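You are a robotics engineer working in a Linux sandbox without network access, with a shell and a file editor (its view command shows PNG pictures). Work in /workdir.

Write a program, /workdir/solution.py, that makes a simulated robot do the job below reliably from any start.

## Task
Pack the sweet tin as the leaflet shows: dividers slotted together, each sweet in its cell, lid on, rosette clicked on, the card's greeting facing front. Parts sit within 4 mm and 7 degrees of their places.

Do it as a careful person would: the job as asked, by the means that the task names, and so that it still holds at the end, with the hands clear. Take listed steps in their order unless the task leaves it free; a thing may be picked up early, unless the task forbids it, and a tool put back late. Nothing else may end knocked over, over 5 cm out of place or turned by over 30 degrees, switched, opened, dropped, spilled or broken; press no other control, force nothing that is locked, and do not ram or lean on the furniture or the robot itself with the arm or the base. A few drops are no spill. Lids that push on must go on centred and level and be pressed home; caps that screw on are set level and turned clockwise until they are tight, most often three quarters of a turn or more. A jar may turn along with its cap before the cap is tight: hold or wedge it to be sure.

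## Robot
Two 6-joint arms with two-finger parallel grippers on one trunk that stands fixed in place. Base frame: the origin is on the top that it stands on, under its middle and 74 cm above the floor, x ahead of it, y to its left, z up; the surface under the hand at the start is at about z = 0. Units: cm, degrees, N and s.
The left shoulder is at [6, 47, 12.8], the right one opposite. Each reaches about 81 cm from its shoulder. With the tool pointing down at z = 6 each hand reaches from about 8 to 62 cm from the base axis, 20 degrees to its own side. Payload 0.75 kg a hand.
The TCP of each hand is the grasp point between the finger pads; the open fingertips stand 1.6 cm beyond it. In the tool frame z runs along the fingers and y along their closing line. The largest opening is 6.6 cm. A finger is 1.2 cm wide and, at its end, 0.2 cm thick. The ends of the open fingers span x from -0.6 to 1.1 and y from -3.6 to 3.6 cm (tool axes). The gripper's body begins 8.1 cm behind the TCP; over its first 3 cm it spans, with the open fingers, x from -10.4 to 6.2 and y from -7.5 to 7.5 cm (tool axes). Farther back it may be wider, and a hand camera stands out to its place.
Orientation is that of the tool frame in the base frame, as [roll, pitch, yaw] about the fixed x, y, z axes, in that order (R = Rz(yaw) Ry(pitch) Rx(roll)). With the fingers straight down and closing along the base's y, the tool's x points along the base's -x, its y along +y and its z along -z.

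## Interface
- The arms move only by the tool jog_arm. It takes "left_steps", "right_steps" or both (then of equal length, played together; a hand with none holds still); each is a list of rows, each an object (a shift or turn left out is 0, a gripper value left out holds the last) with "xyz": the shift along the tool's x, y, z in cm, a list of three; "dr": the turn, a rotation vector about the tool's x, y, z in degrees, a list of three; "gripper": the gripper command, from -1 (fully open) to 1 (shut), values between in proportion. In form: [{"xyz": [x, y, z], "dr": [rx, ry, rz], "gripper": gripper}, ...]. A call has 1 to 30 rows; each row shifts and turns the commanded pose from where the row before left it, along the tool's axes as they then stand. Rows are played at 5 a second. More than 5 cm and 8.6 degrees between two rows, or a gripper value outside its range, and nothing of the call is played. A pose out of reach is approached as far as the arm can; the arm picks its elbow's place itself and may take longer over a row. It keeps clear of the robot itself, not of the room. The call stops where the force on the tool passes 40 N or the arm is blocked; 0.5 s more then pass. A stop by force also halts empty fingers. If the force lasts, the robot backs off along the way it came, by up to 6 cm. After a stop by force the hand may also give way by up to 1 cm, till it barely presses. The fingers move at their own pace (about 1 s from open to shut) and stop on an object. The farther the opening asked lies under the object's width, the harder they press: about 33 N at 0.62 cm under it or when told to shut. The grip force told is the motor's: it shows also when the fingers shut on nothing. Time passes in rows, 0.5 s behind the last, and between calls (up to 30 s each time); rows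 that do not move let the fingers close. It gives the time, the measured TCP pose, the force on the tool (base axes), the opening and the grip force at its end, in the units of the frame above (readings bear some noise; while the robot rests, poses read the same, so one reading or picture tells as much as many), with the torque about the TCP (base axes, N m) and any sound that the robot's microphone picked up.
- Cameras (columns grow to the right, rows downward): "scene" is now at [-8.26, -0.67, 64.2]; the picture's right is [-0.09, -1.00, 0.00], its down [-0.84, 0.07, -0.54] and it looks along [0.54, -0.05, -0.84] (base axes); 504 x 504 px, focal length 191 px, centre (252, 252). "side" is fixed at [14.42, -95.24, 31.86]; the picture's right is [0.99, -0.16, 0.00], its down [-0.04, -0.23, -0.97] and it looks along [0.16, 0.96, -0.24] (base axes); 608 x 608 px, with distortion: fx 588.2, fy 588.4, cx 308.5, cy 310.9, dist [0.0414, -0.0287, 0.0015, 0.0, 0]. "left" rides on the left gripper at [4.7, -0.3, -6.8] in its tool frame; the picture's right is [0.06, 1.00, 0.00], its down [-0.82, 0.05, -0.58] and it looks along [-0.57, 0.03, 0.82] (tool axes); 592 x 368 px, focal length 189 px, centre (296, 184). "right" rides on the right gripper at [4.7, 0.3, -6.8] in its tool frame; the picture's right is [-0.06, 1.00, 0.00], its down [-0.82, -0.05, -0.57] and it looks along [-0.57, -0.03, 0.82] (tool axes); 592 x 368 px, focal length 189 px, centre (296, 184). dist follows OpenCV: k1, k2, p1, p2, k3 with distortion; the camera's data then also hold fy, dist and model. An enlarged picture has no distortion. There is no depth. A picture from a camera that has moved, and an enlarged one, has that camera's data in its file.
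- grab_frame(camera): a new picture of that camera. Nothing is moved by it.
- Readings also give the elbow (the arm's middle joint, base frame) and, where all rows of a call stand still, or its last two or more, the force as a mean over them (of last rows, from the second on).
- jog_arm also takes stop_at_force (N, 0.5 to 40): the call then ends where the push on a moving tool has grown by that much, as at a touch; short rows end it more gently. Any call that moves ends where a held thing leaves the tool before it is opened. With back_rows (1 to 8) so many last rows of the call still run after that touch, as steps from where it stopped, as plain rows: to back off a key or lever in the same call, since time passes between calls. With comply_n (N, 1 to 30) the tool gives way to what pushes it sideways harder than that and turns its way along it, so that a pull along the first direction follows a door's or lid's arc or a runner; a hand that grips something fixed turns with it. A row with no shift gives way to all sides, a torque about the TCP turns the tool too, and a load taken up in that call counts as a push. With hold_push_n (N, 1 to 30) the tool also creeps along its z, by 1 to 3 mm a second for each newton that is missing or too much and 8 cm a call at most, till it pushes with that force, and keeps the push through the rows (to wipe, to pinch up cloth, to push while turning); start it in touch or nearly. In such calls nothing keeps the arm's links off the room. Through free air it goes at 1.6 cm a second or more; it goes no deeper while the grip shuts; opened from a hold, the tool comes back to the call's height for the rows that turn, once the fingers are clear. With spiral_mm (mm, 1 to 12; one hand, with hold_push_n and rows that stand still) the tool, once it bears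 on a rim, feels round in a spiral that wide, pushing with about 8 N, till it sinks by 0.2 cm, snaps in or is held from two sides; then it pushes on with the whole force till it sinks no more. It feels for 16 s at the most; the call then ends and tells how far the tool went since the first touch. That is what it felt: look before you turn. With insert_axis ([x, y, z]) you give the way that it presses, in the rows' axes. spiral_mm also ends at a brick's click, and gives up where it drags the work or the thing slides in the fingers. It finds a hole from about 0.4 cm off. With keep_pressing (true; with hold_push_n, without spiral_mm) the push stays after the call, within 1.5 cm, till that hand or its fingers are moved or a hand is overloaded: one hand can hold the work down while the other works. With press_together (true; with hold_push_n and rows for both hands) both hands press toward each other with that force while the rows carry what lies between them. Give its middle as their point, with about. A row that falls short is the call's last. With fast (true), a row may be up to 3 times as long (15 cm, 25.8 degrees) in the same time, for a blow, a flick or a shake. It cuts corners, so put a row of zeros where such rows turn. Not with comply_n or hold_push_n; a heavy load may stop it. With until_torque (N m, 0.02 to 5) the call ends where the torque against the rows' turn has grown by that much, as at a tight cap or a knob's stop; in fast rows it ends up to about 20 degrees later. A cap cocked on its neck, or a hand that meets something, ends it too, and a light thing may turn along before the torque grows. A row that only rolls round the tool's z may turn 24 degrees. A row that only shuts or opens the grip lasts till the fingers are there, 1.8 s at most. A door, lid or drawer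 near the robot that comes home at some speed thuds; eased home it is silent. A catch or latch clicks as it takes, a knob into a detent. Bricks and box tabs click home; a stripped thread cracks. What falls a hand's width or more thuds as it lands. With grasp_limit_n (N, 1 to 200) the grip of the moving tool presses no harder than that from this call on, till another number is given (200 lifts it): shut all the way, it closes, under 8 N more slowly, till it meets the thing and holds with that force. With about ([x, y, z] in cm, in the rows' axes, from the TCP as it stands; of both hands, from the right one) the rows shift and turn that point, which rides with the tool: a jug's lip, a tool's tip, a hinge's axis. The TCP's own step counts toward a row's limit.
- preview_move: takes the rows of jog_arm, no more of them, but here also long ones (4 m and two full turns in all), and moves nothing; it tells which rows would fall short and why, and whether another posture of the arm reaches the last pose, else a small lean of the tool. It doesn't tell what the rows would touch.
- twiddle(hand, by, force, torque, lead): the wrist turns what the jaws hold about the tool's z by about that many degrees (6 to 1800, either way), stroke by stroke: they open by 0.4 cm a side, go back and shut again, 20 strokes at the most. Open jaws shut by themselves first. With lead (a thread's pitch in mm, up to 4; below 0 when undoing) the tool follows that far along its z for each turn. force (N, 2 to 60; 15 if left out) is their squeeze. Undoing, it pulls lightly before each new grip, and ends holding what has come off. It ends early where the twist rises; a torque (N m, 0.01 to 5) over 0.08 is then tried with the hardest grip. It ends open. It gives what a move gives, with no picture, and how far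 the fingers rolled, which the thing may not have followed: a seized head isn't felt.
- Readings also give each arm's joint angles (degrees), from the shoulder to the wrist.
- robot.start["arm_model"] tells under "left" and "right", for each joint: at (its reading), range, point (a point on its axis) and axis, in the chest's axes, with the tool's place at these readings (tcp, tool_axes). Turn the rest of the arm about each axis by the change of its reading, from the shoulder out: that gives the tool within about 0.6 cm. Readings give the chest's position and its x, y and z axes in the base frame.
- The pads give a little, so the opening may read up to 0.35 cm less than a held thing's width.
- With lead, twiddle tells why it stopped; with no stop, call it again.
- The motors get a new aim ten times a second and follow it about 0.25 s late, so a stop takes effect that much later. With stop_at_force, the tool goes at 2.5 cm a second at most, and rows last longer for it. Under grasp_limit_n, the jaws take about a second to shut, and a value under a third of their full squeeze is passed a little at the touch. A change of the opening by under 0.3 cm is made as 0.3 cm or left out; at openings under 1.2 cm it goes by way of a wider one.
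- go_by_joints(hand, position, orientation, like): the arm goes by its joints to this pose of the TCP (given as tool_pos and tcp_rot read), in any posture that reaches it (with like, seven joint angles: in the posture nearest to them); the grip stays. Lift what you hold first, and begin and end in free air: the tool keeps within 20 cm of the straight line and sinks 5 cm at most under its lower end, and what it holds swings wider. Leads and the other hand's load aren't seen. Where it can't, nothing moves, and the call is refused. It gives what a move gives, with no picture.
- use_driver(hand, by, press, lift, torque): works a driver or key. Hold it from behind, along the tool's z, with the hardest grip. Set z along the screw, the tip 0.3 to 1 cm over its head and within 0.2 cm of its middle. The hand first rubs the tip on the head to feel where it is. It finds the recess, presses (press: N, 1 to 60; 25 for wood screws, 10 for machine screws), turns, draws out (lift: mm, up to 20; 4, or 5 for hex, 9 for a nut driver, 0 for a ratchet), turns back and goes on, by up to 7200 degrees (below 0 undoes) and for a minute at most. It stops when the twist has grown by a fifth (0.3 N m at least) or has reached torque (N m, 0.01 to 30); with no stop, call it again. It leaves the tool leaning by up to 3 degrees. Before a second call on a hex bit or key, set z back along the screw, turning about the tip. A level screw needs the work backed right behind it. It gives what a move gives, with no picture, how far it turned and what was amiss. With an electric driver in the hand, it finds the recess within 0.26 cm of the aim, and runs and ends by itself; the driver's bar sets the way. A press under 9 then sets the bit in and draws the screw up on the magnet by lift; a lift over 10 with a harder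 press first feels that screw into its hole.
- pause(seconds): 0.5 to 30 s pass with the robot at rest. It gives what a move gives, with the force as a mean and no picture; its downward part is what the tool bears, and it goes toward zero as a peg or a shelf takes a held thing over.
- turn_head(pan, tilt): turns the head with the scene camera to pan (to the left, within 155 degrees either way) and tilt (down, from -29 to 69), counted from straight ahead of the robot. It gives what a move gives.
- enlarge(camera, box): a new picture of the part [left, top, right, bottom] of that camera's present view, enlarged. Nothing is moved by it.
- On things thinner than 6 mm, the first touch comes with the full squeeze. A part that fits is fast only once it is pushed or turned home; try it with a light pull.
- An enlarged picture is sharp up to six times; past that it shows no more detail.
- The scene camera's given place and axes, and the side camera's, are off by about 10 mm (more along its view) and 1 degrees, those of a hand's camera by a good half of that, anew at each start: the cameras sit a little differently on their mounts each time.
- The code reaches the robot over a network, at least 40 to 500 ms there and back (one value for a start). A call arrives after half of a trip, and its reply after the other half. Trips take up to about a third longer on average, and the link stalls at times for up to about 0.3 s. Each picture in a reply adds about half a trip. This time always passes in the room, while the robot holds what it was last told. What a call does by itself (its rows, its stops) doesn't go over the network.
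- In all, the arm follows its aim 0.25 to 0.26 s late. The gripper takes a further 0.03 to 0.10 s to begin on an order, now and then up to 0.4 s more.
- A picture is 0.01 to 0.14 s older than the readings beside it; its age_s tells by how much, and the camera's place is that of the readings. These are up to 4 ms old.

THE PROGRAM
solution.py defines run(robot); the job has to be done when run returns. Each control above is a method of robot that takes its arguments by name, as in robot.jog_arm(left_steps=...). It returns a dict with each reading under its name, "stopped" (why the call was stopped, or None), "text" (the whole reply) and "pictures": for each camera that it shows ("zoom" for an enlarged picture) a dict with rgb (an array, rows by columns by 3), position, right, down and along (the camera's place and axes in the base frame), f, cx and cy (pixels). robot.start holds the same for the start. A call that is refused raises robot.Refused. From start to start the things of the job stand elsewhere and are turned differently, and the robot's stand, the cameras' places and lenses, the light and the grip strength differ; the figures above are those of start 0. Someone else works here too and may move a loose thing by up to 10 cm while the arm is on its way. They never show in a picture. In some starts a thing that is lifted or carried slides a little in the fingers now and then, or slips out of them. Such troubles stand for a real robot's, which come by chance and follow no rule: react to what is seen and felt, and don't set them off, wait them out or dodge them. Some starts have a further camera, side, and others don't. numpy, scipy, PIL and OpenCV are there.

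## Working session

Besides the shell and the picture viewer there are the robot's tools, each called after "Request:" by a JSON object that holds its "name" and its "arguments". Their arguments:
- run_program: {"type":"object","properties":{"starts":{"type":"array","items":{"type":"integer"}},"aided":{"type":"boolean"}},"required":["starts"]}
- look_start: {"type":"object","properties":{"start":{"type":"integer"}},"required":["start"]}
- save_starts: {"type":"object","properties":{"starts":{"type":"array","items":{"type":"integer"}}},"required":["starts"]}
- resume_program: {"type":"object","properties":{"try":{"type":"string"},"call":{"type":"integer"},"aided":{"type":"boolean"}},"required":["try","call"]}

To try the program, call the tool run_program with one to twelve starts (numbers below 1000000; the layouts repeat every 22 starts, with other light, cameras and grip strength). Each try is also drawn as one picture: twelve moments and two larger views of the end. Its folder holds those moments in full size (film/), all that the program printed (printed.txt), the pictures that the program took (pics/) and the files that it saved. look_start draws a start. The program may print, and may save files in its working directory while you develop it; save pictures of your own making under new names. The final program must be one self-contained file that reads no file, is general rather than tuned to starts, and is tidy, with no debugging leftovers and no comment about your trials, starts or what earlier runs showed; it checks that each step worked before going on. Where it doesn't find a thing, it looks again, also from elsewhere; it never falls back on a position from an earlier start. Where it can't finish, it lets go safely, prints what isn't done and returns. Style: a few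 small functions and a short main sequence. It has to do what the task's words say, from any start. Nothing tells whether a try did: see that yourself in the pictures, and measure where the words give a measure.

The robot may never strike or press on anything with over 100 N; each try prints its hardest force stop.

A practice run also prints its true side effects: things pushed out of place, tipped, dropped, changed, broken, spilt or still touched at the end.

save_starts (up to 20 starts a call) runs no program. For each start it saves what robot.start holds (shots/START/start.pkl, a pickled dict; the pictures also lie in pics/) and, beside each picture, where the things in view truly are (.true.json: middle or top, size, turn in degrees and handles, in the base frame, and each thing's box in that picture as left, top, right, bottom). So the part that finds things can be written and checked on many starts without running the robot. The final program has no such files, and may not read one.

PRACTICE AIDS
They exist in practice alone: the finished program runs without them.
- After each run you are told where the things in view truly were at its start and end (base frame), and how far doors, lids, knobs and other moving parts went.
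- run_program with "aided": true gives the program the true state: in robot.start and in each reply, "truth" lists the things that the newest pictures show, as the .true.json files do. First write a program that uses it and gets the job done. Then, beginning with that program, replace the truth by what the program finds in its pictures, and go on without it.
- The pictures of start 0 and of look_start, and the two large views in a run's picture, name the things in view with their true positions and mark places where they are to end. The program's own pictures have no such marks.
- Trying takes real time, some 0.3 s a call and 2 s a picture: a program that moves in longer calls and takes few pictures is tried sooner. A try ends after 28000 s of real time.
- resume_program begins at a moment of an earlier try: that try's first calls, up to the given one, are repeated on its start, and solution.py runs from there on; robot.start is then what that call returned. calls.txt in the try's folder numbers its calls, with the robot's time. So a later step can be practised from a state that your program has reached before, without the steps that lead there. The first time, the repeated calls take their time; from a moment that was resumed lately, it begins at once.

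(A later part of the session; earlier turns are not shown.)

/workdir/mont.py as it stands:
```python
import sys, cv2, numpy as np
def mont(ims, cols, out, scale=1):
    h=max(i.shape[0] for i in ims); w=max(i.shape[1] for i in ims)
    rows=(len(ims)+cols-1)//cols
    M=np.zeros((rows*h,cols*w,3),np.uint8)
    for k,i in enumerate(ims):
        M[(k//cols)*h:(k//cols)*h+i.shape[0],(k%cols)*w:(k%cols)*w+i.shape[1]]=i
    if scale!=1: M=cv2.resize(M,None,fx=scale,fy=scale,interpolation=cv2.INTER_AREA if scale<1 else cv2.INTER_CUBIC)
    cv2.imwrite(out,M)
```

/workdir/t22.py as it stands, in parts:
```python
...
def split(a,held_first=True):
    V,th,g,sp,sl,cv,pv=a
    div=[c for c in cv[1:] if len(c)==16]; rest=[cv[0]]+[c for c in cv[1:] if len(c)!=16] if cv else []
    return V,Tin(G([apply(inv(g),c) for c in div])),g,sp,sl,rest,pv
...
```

Request:
{"name": "run_program", "arguments": {"starts": [199,200,201,202,203,204,205,206,207,208,215]}}

```text
start 199: the program ran to its end; ended at 1336 s after 1035 calls; force stops 0; side effects: none; picture: runs/056_start199/film.png
truly, at the start (base frame, cm): sweet tin middle [36.3, -5.4, 2.3], turned -90.0 degrees; long divider middle [42.8, 25.5, 1.6], turned -90.0 degrees; long divider middle [46.3, 25.5, 1.6], turned -90.0 degrees; short divider middle [20.3, -28.0, 1.6], turned -90.0 degrees; short divider middle [23.7, -28.0, 1.6], turned -90.0 degrees; short divider middle [27.1, -28.0, 1.6], turned -90.0 degrees; carrot barfi middle [14.6, 28.6, 1.7], turned 41.0 degrees; pista peda middle [9.3, 18.5, 1.7], turned 176.0 degrees; coconut laddoo middle [21.8, 15.0, 2.1], turned 98.0 degrees; carrot barfi middle [22.9, 36.4, 2.1], turned -42.0 degrees; besan laddoo middle [22.4, 26.5, 2.1],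 turned 116.0 degrees; carrot barfi middle [35.8, 36.0, 2.1], turned 51.0 degrees; besan laddoo middle [28.8, 29.0, 2.1], turned 145.0 degrees; pista peda middle [6.3, 32.1, 1.7], turned -78.0 degrees; coconut laddoo middle [28.8, 15.0, 2.1], turned 4.0 degrees; besan laddoo middle [35.8, 29.0, 2.1], turned 98.0 degrees
truly, at the end (base frame, cm): sweet tin middle [19.8, -2.4, 2.3], turned -91.0 degrees; long divider middle [22.5, -2.6, 1.8], turned -91.0 degrees; long divider middle [17.1, -2.5, 1.8], turned -91.0 degrees; short divider middle [19.9, 3.0, 1.8], turned 179.0 degrees; short divider middle [19.7, -8.0, 1.8], turned 179.0 degrees; short divider middle [19.8, -2.5, 1.8], turned 179.0 degrees; carrot barfi middle [19.8, 0.3, 2.3], turned 55.0 degrees; pista peda middle [19.7, -10.7, 2.3], turned 25.0 degrees; coconut laddoo middle [25.2, -5.3, 2.3], turned 127.0 degrees; carrot barfi middle [25.4, 5.7, 2.3], turned -148.0 degrees; besan laddoo middle [19.7, -5.3, 2.3], turned 116.0 degrees; carrot barfi middle [25.1, -10.9, 2.3], turned -160.0 degrees; besan laddoo middle [14.2, 0.3, 2.3], turned 144.0 degrees; pista peda middle [14.2, -5.2, 2.3], turned -19.0 degrees; coconut laddoo middle [14.4, 5.8, 2.3], turned 18.0 degrees; besan laddoo middle [19.9, 5.9, 2.3], turned 67.0 degrees

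start 200: the program ran to its end; ended at 1174 s after 909 calls; force stops 0; side effects: none; picture: runs/056_start200/film.png
truly, at the start (base frame, cm): sweet tin middle [43.6, -5.3, 2.3], turned -90.0 degrees; long divider middle [47.8, 25.5, 1.6], turned -90.0 degrees; long divider middle [51.3, 25.5, 1.6], turned -90.0 degrees; short divider middle [25.3, -28.0, 1.6], turned -90.0 degrees; short divider middle [28.7, -28.0, 1.6], turned -90.0 degrees; short divider middle [32.1, -28.0, 1.6], turned -90.0 degrees; carrot barfi middle [33.3, 38.2, 2.1], turned 66.0 degrees; pista peda middle [14.8, 17.6, 1.7], turned -32.0 degrees; coconut laddoo middle [26.8, 15.0, 2.1], turned 98.0 degrees; carrot barfi middle [20.3, 31.1, 1.7], turned -178.0 degrees; besan laddoo middle [26.1, 31.1, 2.1], turned 99.0 degrees; carrot barfi middle [40.8, 36.0, 2.1], turned 51.0 degrees; besan laddoo middle [33.8, 29.0, 2.1], turned 145.0 degrees; pista peda middle [33.8, 22.0, 2.1], turned -121.0 degrees; coconut laddoo middle [33.8, 15.0, 2.1], turned 4.0 degrees; besan laddoo middle [40.8, 29.0, 2.1], turned 98.0 degrees
truly, at the end (base frame, cm): sweet tin middle [21.1, -2.1, 2.3], turned -91.0 degrees; long divider middle [23.8, -2.3, 1.8], turned -91.0 degrees; long divider middle [18.4, -2.1, 1.8], turned -91.0 degrees; short divider middle [21.2, 3.3, 1.8], turned 179.0 degrees; short divider middle [21.0, -7.7, 1.8], turned 179.0 degrees; short divider middle [21.1, -2.3, 1.8], turned 179.0 degrees; carrot barfi middle [26.3, -10.5, 2.3], turned -145.0 degrees; pista peda middle [26.6, 0.4, 2.3], turned 42.0 degrees; coconut laddoo middle [15.7, 6.3, 2.3], turned 111.0 degrees; carrot barfi middle [21.2, 0.6, 2.3], turned -179.0 degrees; besan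 laddoo middle [15.6, 0.7, 2.3], turned 113.0 degrees; carrot barfi middle [26.7, 6.1, 2.3], turned -70.0 degrees; besan laddoo middle [21.2, 6.2, 2.3], turned 114.0 degrees; pista peda middle [20.8, -10.3, 2.3], turned 58.0 degrees; coconut laddoo middle [15.4, -10.2, 2.3], turned 93.0 degrees; besan laddoo middle [20.9, -4.9, 2.3], turned 82.0 degrees

start 201: the program ran to its end; ended at 1597 s after 1017 calls; force stops 0; side effects: none; picture: runs/056_start201/film.png
truly, at the start (base frame, cm): sweet tin middle [40.2, 1.2, 2.3], turned 3.0 degrees; long divider middle [47.8, 30.5, 1.6], turned -90.0 degrees; long divider middle [51.3, 30.5, 1.6], turned -90.0 degrees; short divider middle [25.3, -23.0, 1.6], turned -90.0 degrees; short divider middle [28.7, -23.0, 1.6], turned -90.0 degrees; short divider middle [32.1, -23.0, 1.6], turned -90.0 degrees; carrot barfi middle [33.7, 39.1, 2.1], turned 152.0 degrees; pista peda middle [18.9, 41.8, 1.7], turned -71.0 degrees; coconut laddoo middle [26.8, 20.0, 2.1], turned 98.0 degrees; carrot barfi middle [12.7, 32.5, 1.7], turned -79.0 degrees; besan laddoo middle [19.0, 35.2, 1.7], turned 119.0 degrees; carrot barfi middle [40.8, 41.0, 2.1], turned 51.0 degrees; besan laddoo middle [32.8, 25.6, 2.1], turned 0.0 degrees; pista peda middle [16.8, 25.3, 1.7], turned 147.0 degrees; coconut laddoo middle [33.8, 20.0, 2.1], turned 4.0 degrees; besan laddoo middle [40.8, 34.0, 2.1], turned 98.0 degrees
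truly, at the end (base frame, cm): sweet tin middle [21.6, 2.0, 2.3], turned 1.0 degrees; long divider middle [21.4, 4.7, 1.8], turned 1.0 degrees; long divider middle [21.5, -0.8, 1.8], turned 1.0 degrees; short divider middle [16.0, 1.8, 1.8], turned -88.0 degrees; short divider middle [27.0, 2.1, 1.8], turned -88.0 degrees; short divider middle [21.4, 1.9, 1.8], turned -89.0 degrees; carrot barfi middle [13.2, 7.2, 2.3], turned 122.0 degrees; pista peda middle [24.4, -3.4, 2.3], turned -146.0 degrees; coconut laddoo middle [13.4, -3.6, 2.3], turned -171.0 degrees; carrot barfi middle [18.7, 1.8, 2.3], turned -62.0 degrees; besan laddoo middle [18.8, -3.6, 2.3], turned 75.0 degrees; carrot barfi middle [29.6, 7.7, 2.3], turned -68.0 degrees; besan laddoo middle [24.1, 2.1, 2.3], turned 1.0 degrees; pista peda middle [29.7, 2.3, 2.3], turned -151.0 degrees; coconut laddoo middle [24.0, 7.5, 2.3], turned -10.0 degrees; besan laddoo middle [13.2, 1.9, 2.3], turned 84.0 degrees

start 202: the program ran to its end; ended at 1607 s after 1117 calls; force stops 0; side effects: none; picture: runs/056_start202/film.png
truly, at the start (base frame, cm): sweet tin middle [41.6, 0.9, 2.3], turned -94.0 degrees; long divider middle [47.8, 30.5, 1.6], turned -90.0 degrees; long divider middle [51.3, 30.5, 1.6], turned -90.0 degrees; short divider middle [25.3, -23.0, 1.6], turned -90.0 degrees; short divider middle [28.7, -23.0, 1.6], turned -90.0 degrees; short divider middle [32.1, -23.0, 1.6], turned -90.0 degrees; carrot barfi middle [19.6, 43.6, 1.7], turned 17.0 degrees; pista peda middle [12.4, 24.5, 1.7], turned -96.0 degrees; coconut laddoo middle [26.8, 20.0, 2.1], turned 98.0 degrees; carrot barfi middle [20.2, 30.8, 1.7], turned -91.0 degrees; besan laddoo middle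 [26.2, 43.4, 2.1], turned -176.0 degrees; carrot barfi middle [40.8, 41.0, 2.1], turned 51.0 degrees; besan laddoo middle [33.8, 34.0, 2.1], turned 145.0 degrees; pista peda middle [33.8, 27.0, 2.1], turned -121.0 degrees; coconut laddoo middle [33.8, 20.0, 2.1], turned 4.0 degrees; besan laddoo middle [40.8, 34.0, 2.1], turned 98.0 degrees
truly, at the end (base frame, cm): sweet tin middle [18.8, 1.1, 2.3], turned -89.0 degrees; long divider middle [21.6, 1.0, 1.8], turned -89.0 degrees; long divider middle [16.1, 0.9, 1.8], turned -89.0 degrees; short divider middle [18.7, 6.5, 1.8], turned -179.0 degrees; short divider middle [18.9, -4.6, 1.8], turned -179.0 degrees; short divider middle [18.8, 0.9, 1.8], turned -179.0 degrees; carrot barfi middle [18.9, 3.7, 2.3], turned -13.0 degrees; pista peda middle [19.0, -7.3, 2.3], turned -80.0 degrees; coconut laddoo middle [13.5, -7.3, 2.3], turned -172.0 degrees; carrot barfi middle [24.1, 9.4, 2.3], turned 180.0 degrees; besan laddoo middle [18.7, 9.4, 2.3], turned 139.0 degrees; carrot barfi middle [24.5, -7.1, 2.3], turned -158.0 degrees; besan laddoo middle [18.8, -1.6, 2.3], turned 130.0 degrees; pista peda middle [13.3, -1.9, 2.3], turned -120.0 degrees; coconut laddoo middle [24.4, -1.7, 2.3], turned 49.0 degrees; besan laddoo middle [13.2, 3.6, 2.3], turned 83.0 degrees

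start 203: the program ran to its end; ended at 1605 s after 962 calls; force stops 0; side effects: none; picture: runs/056_start203/film.png
truly, at the start (base frame, cm): sweet tin middle [39.9, -3.4, 2.3], turned -92.0 degrees; long divider middle [47.8, 25.5, 1.6], turned -90.0 degrees; long divider middle [51.3, 25.5, 1.6], turned -90.0 degrees; short divider middle [25.3, -28.0, 1.6], turned -90.0 degrees; short divider middle [28.7, -28.0, 1.6], turned -90.0 degrees; short divider middle [32.1, -28.0, 1.6], turned -90.0 degrees; carrot barfi middle [33.3, 27.0, 2.1], turned 114.0 degrees; pista peda middle [26.8, 22.0, 2.1], turned 4.0 degrees; coconut laddoo middle [26.8, 15.0, 2.1], turned 98.0 degrees; carrot barfi middle [15.3, 36.1, 1.7], turned 120.0 degrees; besan laddoo middle [11.5, 23.2, 1.7], turned 24.0 degrees; carrot barfi middle [40.8, 36.0, 2.1], turned 51.0 degrees; besan laddoo middle [32.7, 34.7, 2.1], turned 122.0 degrees; pista peda middle [27.1, 27.9, 2.1], turned -83.0 degrees; coconut laddoo middle [33.8, 15.0, 2.1], turned 4.0 degrees; besan laddoo middle [40.8, 29.0, 2.1], turned 98.0 degrees
truly, at the end (base frame, cm): sweet tin middle [18.8, -2.2, 2.3], turned -90.0 degrees; long divider middle [21.6, -2.3, 1.8], turned -90.0 degrees; long divider middle [16.1, -2.3, 1.8], turned -90.0 degrees; short divider middle [18.9, 3.3, 1.8], turned 180.0 degrees; short divider middle [18.8, -7.8, 1.8], turned 180.0 degrees; short divider middle [18.8, -2.3, 1.8], turned -180.0 degrees; carrot barfi middle [24.2, -10.5, 2.3], turned -82.0 degrees; pista peda middle [24.2, 0.4, 2.3], turned 49.0 degrees; coconut laddoo middle [13.4, 5.8, 2.3], turned 114.0 degrees; carrot barfi middle [18.8, 0.5, 2.3], turned 120.0 degrees; besan laddoo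 middle [18.8, 6.1, 2.3], turned 39.0 degrees; carrot barfi middle [24.3, 6.0, 2.3], turned -69.0 degrees; besan laddoo middle [13.2, 0.5, 2.3], turned 122.0 degrees; pista peda middle [13.2, -5.0, 2.3], turned -68.0 degrees; coconut laddoo middle [24.2, -4.9, 2.3], turned 18.0 degrees; besan laddoo middle [18.7, -5.0, 2.3], turned 83.0 degrees

start 204: the program ran to its end; ended at 1661 s after 1039 calls; force stops 0; side effects: none; picture: runs/056_start204/film.png
truly, at the start (base frame, cm): sweet tin middle [43.1, 1.7, 2.3], turned -89.0 degrees; long divider middle [47.8, 30.5, 1.6], turned -90.0 degrees; long divider middle [51.3, 30.5, 1.6], turned -90.0 degrees; short divider middle [25.3, -23.0, 1.6], turned -90.0 degrees; short divider middle [28.7, -23.0, 1.6], turned -90.0 degrees; short divider middle [32.1, -23.0, 1.6], turned -90.0 degrees; carrot barfi middle [29.7, 43.0, 2.1], turned -114.0 degrees; pista peda middle [26.8, 27.0, 2.1], turned 4.0 degrees; coconut laddoo middle [26.8, 20.0, 2.1], turned 98.0 degrees; carrot barfi middle [13.9, 25.9, 1.7], turned 0.0 degrees; besan laddoo middle [17.9, 34.0, 1.7], turned 174.0 degrees; carrot barfi middle [40.8, 41.0, 2.1], turned 51.0 degrees; besan laddoo middle [31.3, 35.2, 2.1], turned -129.0 degrees; pista peda middle [33.8, 27.0, 2.1], turned -121.0 degrees; coconut laddoo middle [33.8, 20.0, 2.1], turned 4.0 degrees; besan laddoo middle [40.8, 34.0, 2.1], turned 98.0 degrees
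truly, at the end (base frame, cm): sweet tin middle [19.9, 0.3, 2.3], turned -90.0 degrees; long divider middle [22.6, 0.3, 1.8], turned -90.0 degrees; long divider middle [17.1, 0.2, 1.8], turned -90.0 degrees; short divider middle [19.8, 5.8, 1.8], turned -180.0 degrees; short divider middle [19.9, -5.2, 1.8], turned -179.0 degrees; short divider middle [19.8, 0.2, 1.8], turned -180.0 degrees; carrot barfi middle [25.3, -7.9, 2.3], turned 37.0 degrees; pista peda middle [20.0, -8.1, 2.3], turned -10.0 degrees; coconut laddoo middle [14.3, 8.5, 2.3], turned 98.0 degrees; carrot barfi middle [25.2, 8.6, 2.3], turned -59.0 degrees; besan laddoo middle [14.3, 2.9, 2.3], turned -170.0 degrees; carrot barfi middle [19.9, 3.1, 2.3], turned 22.0 degrees; besan laddoo middle [19.8, 8.6, 2.3], turned -159.0 degrees; pista peda middle [14.4, -2.5, 2.3], turned -120.0 degrees; coconut laddoo middle [25.3, -2.5, 2.3], turned 50.0 degrees; besan laddoo middle [19.9, -2.6, 2.3], turned 69.0 degrees

start 205: the program ran to its end; ended at 1644 s after 959 calls; force stops 0; side effects: none; picture: runs/056_start205/film.png
truly, at the start (base frame, cm): sweet tin middle [37.0, -2.5, 2.3], turned -91.0 degrees; long divider middle [42.8, 25.5, 1.6], turned -90.0 degrees; long divider middle [46.3, 25.5, 1.6], turned -90.0 degrees; short divider middle [20.3, -28.0, 1.6], turned -90.0 degrees; short divider middle [23.7, -28.0, 1.6], turned -90.0 degrees; short divider middle [27.1, -28.0, 1.6], turned -90.0 degrees; carrot barfi middle [9.9, 30.8, 1.7], turned -36.0 degrees; pista peda middle [21.8, 22.0, 2.1], turned 4.0 degrees; coconut laddoo middle [21.8, 15.0, 2.1], turned 98.0 degrees; carrot barfi middle [15.4, 23.7, 1.7], turned 101.0 degrees; besan laddoo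 middle [24.8, 31.0, 2.1], turned -8.0 degrees; carrot barfi middle [35.8, 36.0, 2.1], turned 51.0 degrees; besan laddoo middle [26.2, 37.1, 2.1], turned -172.0 degrees; pista peda middle [28.8, 22.0, 2.1], turned -121.0 degrees; coconut laddoo middle [28.8, 15.0, 2.1], turned 4.0 degrees; besan laddoo middle [35.8, 29.0, 2.1], turned 98.0 degrees
truly, at the end (base frame, cm): sweet tin middle [20.0, -1.6, 2.3], turned -89.0 degrees; long divider middle [22.7, -1.6, 1.8], turned -89.0 degrees; long divider middle [17.2, -1.7, 1.8], turned -89.0 degrees; short divider middle [19.9, 3.9, 1.8], turned -179.0 degrees; short divider middle [20.0, -7.2, 1.8], turned -179.0 degrees; short divider middle [20.0, -1.7, 1.8], turned -179.0 degrees; carrot barfi middle [25.4, 6.7, 2.3], turned -96.0 degrees; pista peda middle [20.2, -9.8, 2.3], turned -163.0 degrees; coconut laddoo middle [14.4, 6.6, 2.3], turned 112.0 degrees; carrot barfi middle [20.0, 1.1, 2.3], turned 119.0 degrees; besan laddoo middle [14.4, 1.1, 2.3], turned 7.0 degrees; carrot barfi middle [25.6, -9.7, 2.3], turned -159.0 degrees; besan laddoo middle [20.0, -4.4, 2.3], turned 172.0 degrees; pista peda middle [25.4, 1.0, 2.3], turned -76.0 degrees; coconut laddoo middle [14.6, -9.9, 2.3], turned 108.0 degrees; besan laddoo middle [19.8, 6.9, 2.3], turned 68.0 degrees

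start 206: the program ran to its end; ended at 1361 s after 1017 calls; force stops 0; side effects: none; picture: runs/056_start206/film.png
truly, at the start (base frame, cm): sweet tin middle [42.7, 1.1, 2.3], turned -91.0 degrees; long divider middle [47.8, 30.5, 1.6], turned -90.0 degrees; long divider middle [51.3, 30.5, 1.6], turned -90.0 degrees; short divider middle [25.3, -23.0, 1.6], turned -90.0 degrees; short divider middle [28.7, -23.0, 1.6], turned -90.0 degrees; short divider middle [32.1, -23.0, 1.6], turned -90.0 degrees; carrot barfi middle [29.3, 40.6, 2.1], turned -20.0 degrees; pista peda middle [24.7, 29.8, 2.1], turned -33.0 degrees; coconut laddoo middle [26.8, 20.0, 2.1], turned 98.0 degrees; carrot barfi middle [12.1, 35.4, 1.7], turned -92.0 degrees; besan laddoo middle [14.5, 26.8, 1.7], turned 36.0 degrees; carrot barfi middle [40.8, 41.0, 2.1], turned 51.0 degrees; besan laddoo middle [33.8, 34.0, 2.1], turned 145.0 degrees; pista peda middle [33.8, 27.0, 2.1], turned -121.0 degrees; coconut laddoo middle [33.8, 20.0, 2.1], turned 4.0 degrees; besan laddoo middle [40.8, 34.0, 2.1], turned 98.0 degrees
truly, at the end (base frame, cm): sweet tin middle [18.5, 0.8, 2.3], turned -90.0 degrees; long divider middle [21.2, 0.7, 1.8], turned -90.0 degrees; long divider middle [15.7, 0.7, 1.8], turned -90.0 degrees; short divider middle [18.5, 6.2, 1.8], turned 180.0 degrees; short divider middle [18.5, -4.9, 1.8], turned 180.0 degrees; short divider middle [18.5, 0.6, 1.8], turned 180.0 degrees; carrot barfi middle [23.9, 9.0, 2.3], turned -126.0 degrees; pista peda middle [18.5, -7.6, 2.3], turned -49.0 degrees; coconut laddoo middle [13.1, 9.1, 2.3], turned 97.0 degrees; carrot barfi middle [18.5, 3.6, 2.3], turned -77.0 degrees; besan laddoo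 middle [18.4, -1.9, 2.3], turned 51.0 degrees; carrot barfi middle [24.0, -7.5, 2.3], turned -160.0 degrees; besan laddoo middle [18.5, 9.2, 2.3], turned 114.0 degrees; pista peda middle [12.9, -2.0, 2.3], turned -121.0 degrees; coconut laddoo middle [24.0, -2.1, 2.3], turned 49.0 degrees; besan laddoo middle [12.9, 3.5, 2.3], turned 82.0 degrees

start 207: the program ran to its end; ended at 1203 s after 941 calls; force stops 0; side effects: none; picture: runs/056_start207/film.png
truly, at the start (base frame, cm): sweet tin middle [37.0, -2.7, 2.3], turned -89.0 degrees; long divider middle [42.8, 25.5, 1.6], turned -90.0 degrees; long divider middle [46.3, 25.5, 1.6], turned -90.0 degrees; short divider middle [20.3, -28.0, 1.6], turned -90.0 degrees; short divider middle [23.7, -28.0, 1.6], turned -90.0 degrees; short divider middle [27.1, -28.0, 1.6], turned -90.0 degrees; carrot barfi middle [9.8, 34.0, 1.7], turned -23.0 degrees; pista peda middle [28.7, 21.3, 2.1], turned -40.0 degrees; coconut laddoo middle [21.8, 15.0, 2.1], turned 98.0 degrees; carrot barfi middle [9.4, 21.4, 1.7], turned 88.0 degrees; besan laddoo middle [22.2, 27.6, 2.1], turned 7.0 degrees; carrot barfi middle [35.8, 36.0, 2.1], turned 51.0 degrees; besan laddoo middle [28.2, 36.4, 2.1], turned -22.0 degrees; pista peda middle [20.7, 36.7, 2.1], turned -27.0 degrees; coconut laddoo middle [28.8, 15.0, 2.1], turned 4.0 degrees; besan laddoo middle [35.8, 29.0, 2.1], turned 98.0 degrees
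truly, at the end (base frame, cm): sweet tin middle [19.5, -1.3, 2.3], turned -89.0 degrees; long divider middle [22.3, -1.3, 1.8], turned -89.0 degrees; long divider middle [16.8, -1.4, 1.8], turned -89.0 degrees; short divider middle [19.4, 4.2, 1.8], turned -179.0 degrees; short divider middle [19.6, -6.8, 1.8], turned -179.0 degrees; short divider middle [19.5, -1.4, 1.8], turned -179.0 degrees; carrot barfi middle [19.4, 1.5, 2.3], turned 8.0 degrees; pista peda middle [24.9, 1.6, 2.3], turned 6.0 degrees; coconut laddoo middle [13.7, 6.9, 2.3], turned 114.0 degrees; carrot barfi middle [25.0, -9.4, 2.3], turned -61.0 degrees; besan laddoo middle [19.6, -4.1, 2.3], turned 9.0 degrees; carrot barfi middle [24.8, 7.1, 2.3], turned -68.0 degrees; besan laddoo middle [13.9, 1.4, 2.3], turned -21.0 degrees; pista peda middle [14.1, -4.3, 2.3], turned -26.0 degrees; coconut laddoo middle [14.1, -9.6, 2.3], turned 110.0 degrees; besan laddoo middle [19.3, 7.0, 2.3], turned 68.0 degrees

start 208: the program ran to its end; ended at 1884 s after 1107 calls; force stops 0; side effects: none; picture: runs/056_start208/film.png
truly, at the start (base frame, cm): sweet tin middle [36.7, -3.9, 2.3], turned -88.0 degrees; long divider middle [42.8, 25.5, 1.6], turned -90.0 degrees; long divider middle [46.3, 25.5, 1.6], turned -90.0 degrees; short divider middle [20.3, -28.0, 1.6], turned -90.0 degrees; short divider middle [23.7, -28.0, 1.6], turned -90.0 degrees; short divider middle [27.1, -28.0, 1.6], turned -90.0 degrees; carrot barfi middle [21.8, 36.0, 2.1], turned -90.0 degrees; pista peda middle [21.8, 22.0, 2.1], turned 4.0 degrees; coconut laddoo middle [21.8, 15.0, 2.1], turned 98.0 degrees; carrot barfi middle [28.8, 36.0, 2.1], turned -168.0 degrees; besan laddoo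 middle [28.2, 24.3, 2.1], turned -10.0 degrees; carrot barfi middle [35.8, 36.0, 2.1], turned 51.0 degrees; besan laddoo middle [8.9, 19.3, 1.7], turned -162.0 degrees; pista peda middle [8.8, 33.3, 1.7], turned -41.0 degrees; coconut laddoo middle [28.8, 15.0, 2.1], turned 4.0 degrees; besan laddoo middle [35.8, 29.0, 2.1], turned 98.0 degrees
truly, at the end (base frame, cm): sweet tin middle [17.4, -2.9, 2.3], turned -91.0 degrees; long divider middle [20.1, -2.8, 1.8], turned -92.0 degrees; long divider middle [14.6, -2.9, 1.8], turned -91.0 degrees; short divider middle [17.5, 2.7, 1.8], turned -179.0 degrees; short divider middle [17.2, -8.3, 1.8], turned -179.0 degrees; short divider middle [17.4, -2.9, 1.8], turned -179.0 degrees; carrot barfi middle [23.0, 5.3, 2.3], turned 166.0 degrees; pista peda middle [23.0, -0.3, 2.3], turned 64.0 degrees; coconut laddoo middle [22.7, -5.9, 2.3], turned 129.0 degrees; carrot barfi middle [17.5, -0.4, 2.3], turned 177.0 degrees; besan laddoo middle [17.3, -5.6, 2.3], turned -10.0 degrees; carrot barfi middle [22.7, -11.5, 2.3], turned -164.0 degrees; besan laddoo middle [11.8, 0.0, 2.3], turned -117.0 degrees; pista peda middle [11.7, -5.6, 2.3], turned -1.0 degrees; coconut laddoo middle [12.0, 5.5, 2.3], turned 3.0 degrees; besan laddoo middle [17.5, 5.5, 2.3], turned 68.0 degrees

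start 215: the program ran to its end; ended at 1408 s after 990 calls; force stops 0; side effects: none; picture: runs/056_start215/film.png
truly, at the start (base frame, cm): sweet tin middle [37.8, -4.3, 2.3], turned -86.0 degrees; long divider middle [42.8, 25.5, 1.6], turned -90.0 degrees; long divider middle [46.3, 25.5, 1.6], turned -90.0 degrees; short divider middle [20.3, -28.0, 1.6], turned -90.0 degrees; short divider middle [23.7, -28.0, 1.6], turned -90.0 degrees; short divider middle [27.1, -28.0, 1.6], turned -90.0 degrees; carrot barfi middle [26.4, 37.6, 2.1], turned 96.0 degrees; pista peda middle [7.4, 30.3, 1.7], turned 103.0 degrees; coconut laddoo middle [21.8, 15.0, 2.1], turned 98.0 degrees; carrot barfi middle [9.3, 23.4, 1.7], turned -6.0 degrees; besan laddoo middle [19.5, 37.3, 2.1], turned -176.0 degrees; carrot barfi middle [35.8, 36.0, 2.1], turned 51.0 degrees; besan laddoo middle [22.5, 31.1, 2.1], turned 92.0 degrees; pista peda middle [28.7, 28.7, 2.1], turned 50.0 degrees; coconut laddoo middle [28.8, 15.0, 2.1], turned 4.0 degrees; besan laddoo middle [35.8, 29.0, 2.1], turned 98.0 degrees
truly, at the end (base frame, cm): sweet tin middle [20.2, -2.1, 2.3], turned -90.0 degrees; long divider middle [22.9, -2.2, 1.8], turned -90.0 degrees; long divider middle [17.4, -2.2, 1.8], turned -90.0 degrees; short divider middle [20.2, 3.3, 1.8], turned 180.0 degrees; short divider middle [20.1, -7.7, 1.8], turned -180.0 degrees; short divider middle [20.1, -2.2, 1.8], turned -180.0 degrees; carrot barfi middle [25.5, -10.4, 2.3], turned -100.0 degrees; pista peda middle [14.6, -4.9, 2.3], turned 162.0 degrees; coconut laddoo middle [14.8, 6.1, 2.3], turned 112.0 degrees; carrot barfi middle [20.3, 0.5, 2.3], turned 24.0 degrees; besan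 laddoo middle [14.6, 0.6, 2.3], turned -176.0 degrees; carrot barfi middle [25.7, 6.1, 2.3], turned -69.0 degrees; besan laddoo middle [20.1, -4.9, 2.3], turned 92.0 degrees; pista peda middle [20.1, -10.3, 2.3], turned -130.0 degrees; coconut laddoo middle [14.5, -10.3, 2.3], turned 108.0 degrees; besan laddoo middle [20.2, 6.4, 2.3], turned 67.0 degrees
```

```bash
cd /workdir && cmp solution.py final_055.py && echo same && for d in runs/056_start*; do echo "$d: printed=[$(cat $d/printed.txt)]"; done; ls runs/056_start199; echo ---; cat t30.py; echo ---; cat t31.py; echo ---; cat t32.py
```

```text
same
runs/056_start199: printed=[]
runs/056_start200: printed=[]
runs/056_start201: printed=[]
runs/056_start202: printed=[]
runs/056_start203: printed=[]
runs/056_start204: printed=[]
runs/056_start205: printed=[]
runs/056_start206: printed=[]
runs/056_start207: printed=[]
runs/056_start208: printed=[]
runs/056_start215: printed=[]
calls.txt
film
film.png
pics
printed.txt
solution.py
---
import numpy as np
# tin x y turn | long x2 | short x3 | sweets in the reported order
R={
143:"20.5 -2.4 -92|23.3 -2.6 17.8 -2.4|20.6 3.0 20.4 -8.0 20.5 -2.5|20.6 0.2 26.1 0.1 15.5 6.1 25.8 -10.9 20.4 -5.2 26.2 5.8 20.7 6.0 14.9 -5.0 26.0 -5.3 15.1 0.5",
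144:"20.4 -0.5 -90|23.1 -0.6 17.7 -0.5|20.4 5.0 20.3 -6.1 20.4 -0.6|20.4 2.3 20.4 -8.7 14.9 -8.7 25.9 7.7 20.4 -3.3 25.8 -8.9 14.9 2.3 14.8 -3.3 25.8 -3.4 20.4 7.8",
145:"20.6 4.2 -90|23.3 4.1 17.8 4.1|20.7 9.7 20.6 -1.4 20.6 4.1|26.2 -4.0 20.5 -4.1 26.0 1.3 20.6 6.9 20.6 1.4 26.1 12.6 20.6 12.7 26.1 6.9 15.1 -4.0 15.0 7.0",
146:"20.2 0.6 -90|23.0 0.5 17.5 0.5|20.3 6.1 20.3 -5.0 20.3 0.5|20.2 3.4 20.3 -7.8 14.8 -7.7 25.6 8.8 20.2 9.0 25.6 -7.6 20.2 -2.2 14.7 -2.2 25.8 -2.2 14.6 3.3",
147:"20.1 -2.3 -91|22.8 -2.4 17.3 -2.3|20.2 3.2 20.0 -7.9 20.0 -2.4|20.2 0.4 25.6 0.3 14.7 6.1 25.7 6.0 20.1 6.0 25.4 -10.6 14.5 0.5 14.6 -5.1 14.4 -10.4 20.0 -5.1",
148:"20.3 0.2 -89|23.0 0.3 17.5 0.0|20.2 5.6 20.3 -5.4 20.3 0.2|20.2 2.8 20.5 -8.0 14.9 -8.2 25.6 8.6 14.7 2.8 25.8 -8.0 20.2 8.5 14.8 -2.6 25.8 -2.5 20.4 -2.5",
149:"18.8 -2.2 -92|21.5 -2.4 16.0 -2.2|19.0 3.2 18.6 -7.8 18.7 -2.3|18.9 0.6 13.3 -5.0 13.6 6.2 24.0 -10.8 13.4 0.6 24.5 5.9 18.7 -4.9 24.4 0.3 13.0 -10.2 19.1 6.1",
150:"19.9 1.2 -89|17.2 1.1 22.7 1.2|19.9 6.6 20.0 -4.4 19.9 1.1|19.9 3.9 14.4 -1.7 14.5 -7.1 25.2 9.6 19.7 9.6 25.6 -6.9 14.4 3.7 25.3 4.0 25.4 -1.5 20.0 -1.6",
151:"18.5 -2.3 -90|21.2 -2.4 15.7 -2.4|18.5 3.1 18.5 -7.9 18.4 -2.5|18.4 0.3 23.9 0.4 13.1 -10.6 24.0 -10.6 12.9 0.5 24.1 5.9 18.5 -5.2 18.4 -10.6 13.0 6.0 18.5 6.0",
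152:"19.6 -2.0 -92|22.3 -2.2 16.8 -2.0|19.7 3.4 19.4 -7.6 19.5 -2.1|19.6 0.8 13.9 -4.7 14.3 6.4 25.2 6.2 14.1 0.9 24.9 -10.4 19.5 -4.7 19.4 -10.2 13.8 -10.1 19.7 6.4",
153:"19.8 -0.7 -91|22.5 -0.9 17.0 -0.8|19.8 4.6 19.8 -6.4 19.7 -0.9|25.2 7.3 14.2 -3.6 14.3 7.5 25.2 -9.1 19.8 7.6 19.9 2.0 14.2 2.0 19.7 -9.0 25.2 -3.7 19.7 -3.7",
154:"19.5 -1.9 -90|22.3 -2.0 16.8 -2.0|19.5 3.5 19.5 -7.5 19.5 -2.0|25.0 6.4 19.5 -10.2 25.1 -4.8 19.4 0.8 14.0 0.8 24.9 -10.2 19.5 6.2 25.1 0.7 14.0 -10.2 19.4 -4.7"}
CH=['RGWR','YRYG','WYGW']; order='RGWRYRYGWY'
for k,s in R.items():
    t,l,sh,sw=[np.array(p.split(),float) for p in s.split('|')]
    a=np.radians(t[2]); M=np.array([[np.cos(a),np.sin(a)],[-np.sin(a),np.cos(a)]])
    f=lambda p:(p.reshape(-1,2)-t[:2])@M.T
    el=max(min(np.hypot(p[0],p[1]-y) for y in(2.75,-2.75)) for p in f(l))
    es=max(min(np.hypot(p[0]-x,p[1]) for x in(5.5,0,-5.5)) for p in f(sh))
    e=[min(np.hypot(p[0]-(5.5*c-8.25),p[1]-(5.5-5.5*r)) for r in range(3) for c in range(4) if CH[r][c]==o) for p,o in zip(f(sw),order)]
    print(k,'long %.2f short %.2f sweets (right kind of cell) %.2f'%(el,es,max(e)))
---
import sys,glob,cv2,json,numpy as np
sys.path.insert(0,'/workdir')
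from mont import mont
ims=[]
for d in sorted(glob.glob('/workdir/runs/%s_*'%sys.argv[1])):
    F=sorted(glob.glob(d+'/pics/*.png'),key=lambda f:int(f.split('/')[-1].split('_')[0]))
    print(d,[f.split('/')[-1] for f in F[-3:]])
    im=cv2.imread(F[-2]); cv2.putText(im,d[-3:],(5,25),0,.8,(0,255,255),2); ims.append(im)
mont(ims,3,'/workdir/v/a.png')
---
import sys,glob,cv2,json,numpy as np
sys.path.insert(0,'/workdir')
from mont import mont
def info(d):
    C=[l.split() for l in open(d+'/calls.txt') if l.strip()]
    F=sorted([f for f in glob.glob(d+'/pics/*.png') if '/000_' not in f],key=lambda f:int(f.split('/')[-1].split('_')[0]))
    K=[i for i,c in enumerate(C) if c[3] in('grab_frame','enlarge')]
    assert len(K)==len(F),(len(K),len(F))
    return C,dict(zip(K,F))
if __name__=='__main__':
    ims=[]
    for d in sorted(glob.glob('/workdir/runs/%s_*'%sys.argv[1])):
        C,P=info(d); H=[i for i,c in enumerate(C) if c[3]=='turn_head']
        # a retry is followed by a survey (a second scene picture right after the tin's)
        rows=[(i+1,C[i][1],[c[3][:4] for c in C[i+1:i+6]].count('grab'),P[i+3].split('_')[-1] if i+3 in P else '-') for i in H]
        print(d[-3:],len(C),[(r[0],r[1]) for r in rows])
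        for i in H[3:]:
            im=cv2.resize(cv2.imread(P[i+2]),None,fx=.62,fy=.62,interpolation=cv2.INTER_AREA); cv2.putText(im,'%s c%d'%(d[-3:],i+1),(5,22),0,.7,(0,255,255),2); ims.append(im)
    mont(ims,6,'/workdir/v/a.png')
```

View /workdir/runs/056_start208/film.png

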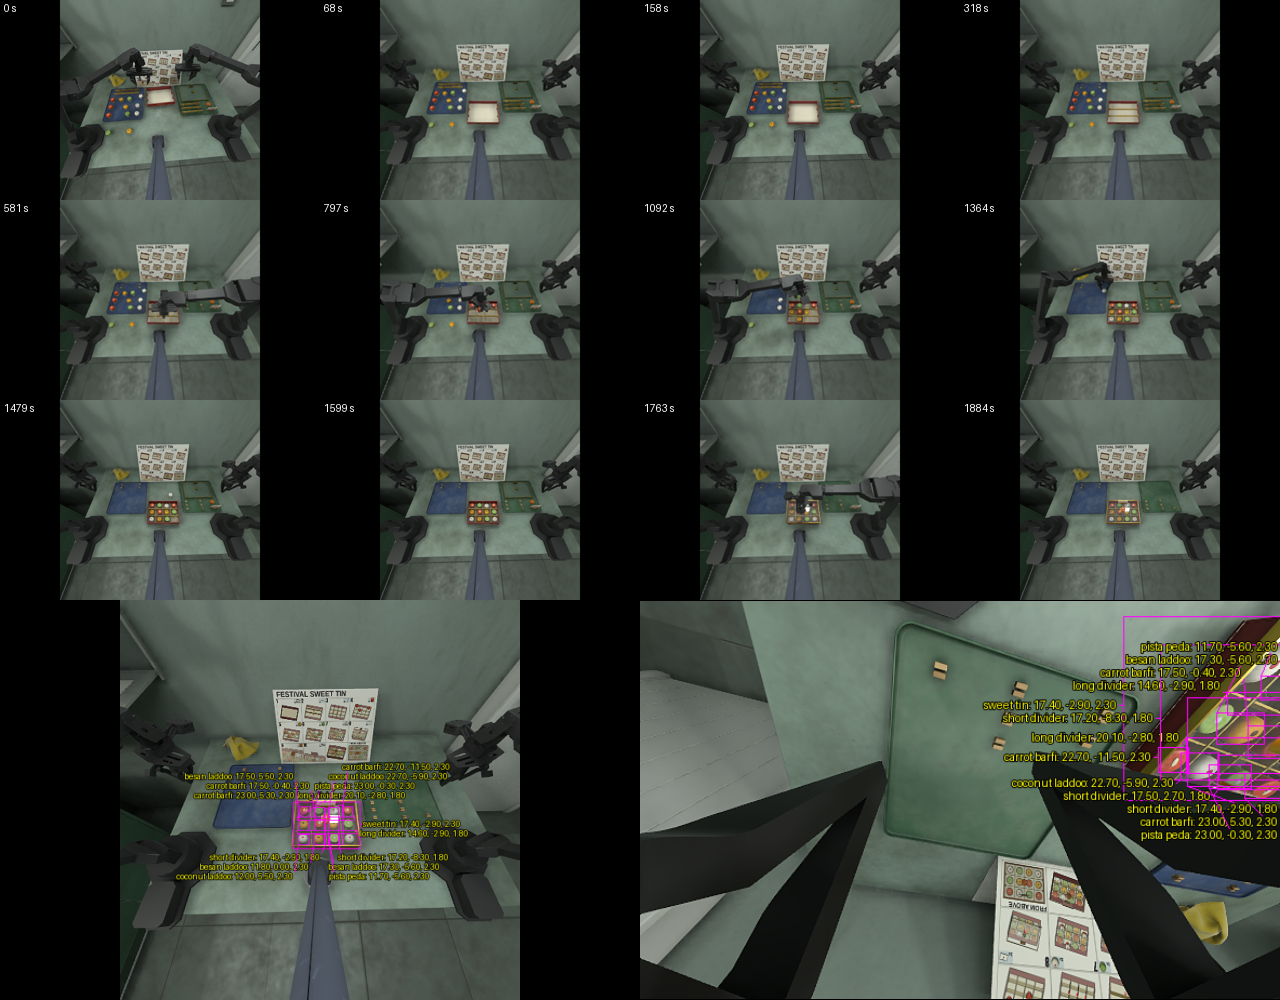

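```bash
cd /workdir && cat > t33.py <<'EOF'
import numpy as np
R={
199:"19.8 -2.4 -91|22.5 -2.6 17.1 -2.5|19.9 3.0 19.7 -8.0 19.8 -2.5|19.8 0.3 19.7 -10.7 25.2 -5.3 25.4 5.7 19.7 -5.3 25.1 -10.9 14.2 0.3 14.2 -5.2 14.4 5.8 19.9 5.9",
200:"21.1 -2.1 -91|23.8 -2.3 18.4 -2.1|21.2 3.3 21.0 -7.7 21.1 -2.3|26.3 -10.5 26.6 0.4 15.7 6.3 21.2 0.6 15.6 0.7 26.7 6.1 21.2 6.2 20.8 -10.3 15.4 -10.2 20.9 -4.9",
201:"21.6 2.0 1|21.4 4.7 21.5 -0.8|16.0 1.8 27.0 2.1 21.4 1.9|13.2 7.2 24.4 -3.4 13.4 -3.6 18.7 1.8 18.8 -3.6 29.6 7.7 24.1 2.1 29.7 2.3 24.0 7.5 13.2 1.9",
202:"18.8 1.1 -89|21.6 1.0 16.1 0.9|18.7 6.5 18.9 -4.6 18.8 0.9|18.9 3.7 19.0 -7.3 13.5 -7.3 24.1 9.4 18.7 9.4 24.5 -7.1 18.8 -1.6 13.3 -1.9 24.4 -1.7 13.2 3.6",
203:"18.8 -2.2 -90|21.6 -2.3 16.1 -2.3|18.9 3.3 18.8 -7.8 18.8 -2.3|24.2 -10.5 24.2 0.4 13.4 5.8 18.8 0.5 18.8 6.1 24.3 6.0 13.2 0.5 13.2 -5.0 24.2 -4.9 18.7 -5.0",
204:"19.9 0.3 -90|22.6 0.3 17.1 0.2|19.8 5.8 19.9 -5.2 19.8 0.2|25.3 -7.9 20.0 -8.1 14.3 8.5 25.2 8.6 14.3 2.9 19.9 3.1 19.8 8.6 14.4 -2.5 25.3 -2.5 19.9 -2.6",
205:"20.0 -1.6 -89|22.7 -1.6 17.2 -1.7|19.9 3.9 20.0 -7.2 20.0 -1.7|25.4 6.7 20.2 -9.8 14.4 6.6 20.0 1.1 14.4 1.1 25.6 -9.7 20.0 -4.4 25.4 1.0 14.6 -9.9 19.8 6.9",
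206:"18.5 0.8 -90|21.2 0.7 15.7 0.7|18.5 6.2 18.5 -4.9 18.5 0.6|23.9 9.0 18.5 -7.6 13.1 9.1 18.5 3.6 18.4 -1.9 24.0 -7.5 18.5 9.2 12.9 -2.0 24.0 -2.1 12.9 3.5",
207:"19.5 -1.3 -89|22.3 -1.3 16.8 -1.4|19.4 4.2 19.6 -6.8 19.5 -1.4|19.4 1.5 24.9 1.6 13.7 6.9 25.0 -9.4 19.6 -4.1 24.8 7.1 13.9 1.4 14.1 -4.3 14.1 -9.6 19.3 7.0",
208:"17.4 -2.9 -91|20.1 -2.8 14.6 -2.9|17.5 2.7 17.2 -8.3 17.4 -2.9|23.0 5.3 23.0 -0.3 22.7 -5.9 17.5 -0.4 17.3 -5.6 22.7 -11.5 11.8 0.0 11.7 -5.6 12.0 5.5 17.5 5.5",
215:"20.2 -2.1 -90|22.9 -2.2 17.4 -2.2|20.2 3.3 20.1 -7.7 20.1 -2.2|25.5 -10.4 14.6 -4.9 14.8 6.1 20.3 0.5 14.6 0.6 25.7 6.1 20.1 -4.9 20.1 -10.3 14.5 -10.3 20.2 6.4"}
CH=['RGWR','YRYG','WYGW']; order='RGWRYRYGWY'
for k,s in R.items():
    t,l,sh,sw=[np.array(p.split(),float) for p in s.split('|')]
    a=np.radians(t[2]); M=np.array([[np.cos(a),np.sin(a)],[-np.sin(a),np.cos(a)]])
    f=lambda p:(p.reshape(-1,2)-t[:2])@M.T
    el=max(min(np.hypot(p[0],p[1]-y) for y in(2.75,-2.75)) for p in f(l))
    es=max(min(np.hypot(p[0]-x,p[1]) for x in(5.5,0,-5.5)) for p in f(sh))
    e=[min(np.hypot(p[0]-(5.5*c-8.25),p[1]-(5.5-5.5*r)) for r in range(3) for c in range(4) if CH[r][c]==o) for p,o in zip(f(sw),order)]
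    print(k,'long %.2f short %.2f sweets (right kind of cell) %.2f'%(el,es,max(e)))
EOF
python t33.py; python t31.py 056 && cp v/a.png v/last056.png; python t32.py 056 && cp v/a.png v/retry056.png
```

```text
199 long 0.16 short 0.10 sweets (right kind of cell) 0.21
200 long 0.16 short 0.20 sweets (right kind of cell) 0.16
201 long 0.16 short 0.22 sweets (right kind of cell) 0.26
202 long 0.16 short 0.20 sweets (right kind of cell) 0.21
203 long 0.11 short 0.10 sweets (right kind of cell) 0.27
204 long 0.11 short 0.14 sweets (right kind of cell) 0.21
205 long 0.07 short 0.14 sweets (right kind of cell) 0.26
206 long 0.11 short 0.20 sweets (right kind of cell) 0.15
207 long 0.07 short 0.10 sweets (right kind of cell) 0.16
208 long 0.16 short 0.14 sweets (right kind of cell) 0.26
215 long 0.11 short 0.14 sweets (right kind of cell) 0.25
/workdir/runs/056_start199 ['1080_zoom.png', '1086_right.png', '1087_zoom.png']
/workdir/runs/056_start200 ['955_zoom.png', '961_right.png', '962_zoom.png']
/workdir/runs/056_start201 ['1066_zoom.png', '1074_right.png', '1075_zoom.png']
/workdir/runs/056_start202 ['1169_zoom.png', '1175_right.png', '1176_zoom.png']
/workdir/runs/056_start203 ['1014_zoom.png', '1020_right.png', '1021_zoom.png']
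/workdir/runs/056_start204 ['1088_zoom.png', '1096_right.png', '1097_zoom.png']
/workdir/runs/056_start205 ['1005_zoom.png', '1015_right.png', '1016_zoom.png']
/workdir/runs/056_start206 ['1062_zoom.png', '1071_right.png', '1072_zoom.png']
/workdir/runs/056_start207 ['986_zoom.png', '992_right.png', '993_zoom.png']
/workdir/runs/056_start208 ['1154_zoom.png', '1165_right.png', '1166_zoom.png']
/workdir/runs/056_start215 ['1037_zoom.png', '1046_right.png', '1047_zoom.png']
199 1035 [(5, '9.2'), (43, '54.1'), (87, '126.3'), (741, '962.5'), (848, '1097.6'), (888, '1145.0')]
200 909 [(5, '9.4'), (42, '52.7'), (86, '125.2'), (775, '1002.0')]
201 1017 [(5, '10.0'), (43, '66.9'), (87, '152.1'), (859, '1340.6')]
202 1117 [(5, '10.4'), (43, '62.9'), (87, '142.5'), (966, '1380.1')]
203 962 [(5, '10.4'), (42, '67.8'), (86, '155.2'), (812, '1354.8')]
204 1039 [(5, '10.3'), (42, '65.0'), (86, '149.8'), (885, '1409.0')]
205 959 [(5, '10.6'), (43, '71.3'), (87, '162.2'), (814, '1392.9')]
206 1017 [(5, '9.5'), (46, '62.4'), (90, '137.1'), (398, '517.8'), (874, '1161.9')]
207 941 [(5, '9.3'), (42, '52.8'), (86, '126.1'), (789, '1007.2')]
208 1107 [(5, '10.7'), (41, '68.0'), (85, '158.1'), (686, '1165.4'), (820, '1389.1'), (865, '1476.1'), (897, '1524.6'), (942, '1598.2')]
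215 990 [(5, '9.6'), (45, '60.1'), (89, '138.5'), (833, '1182.4')]
```

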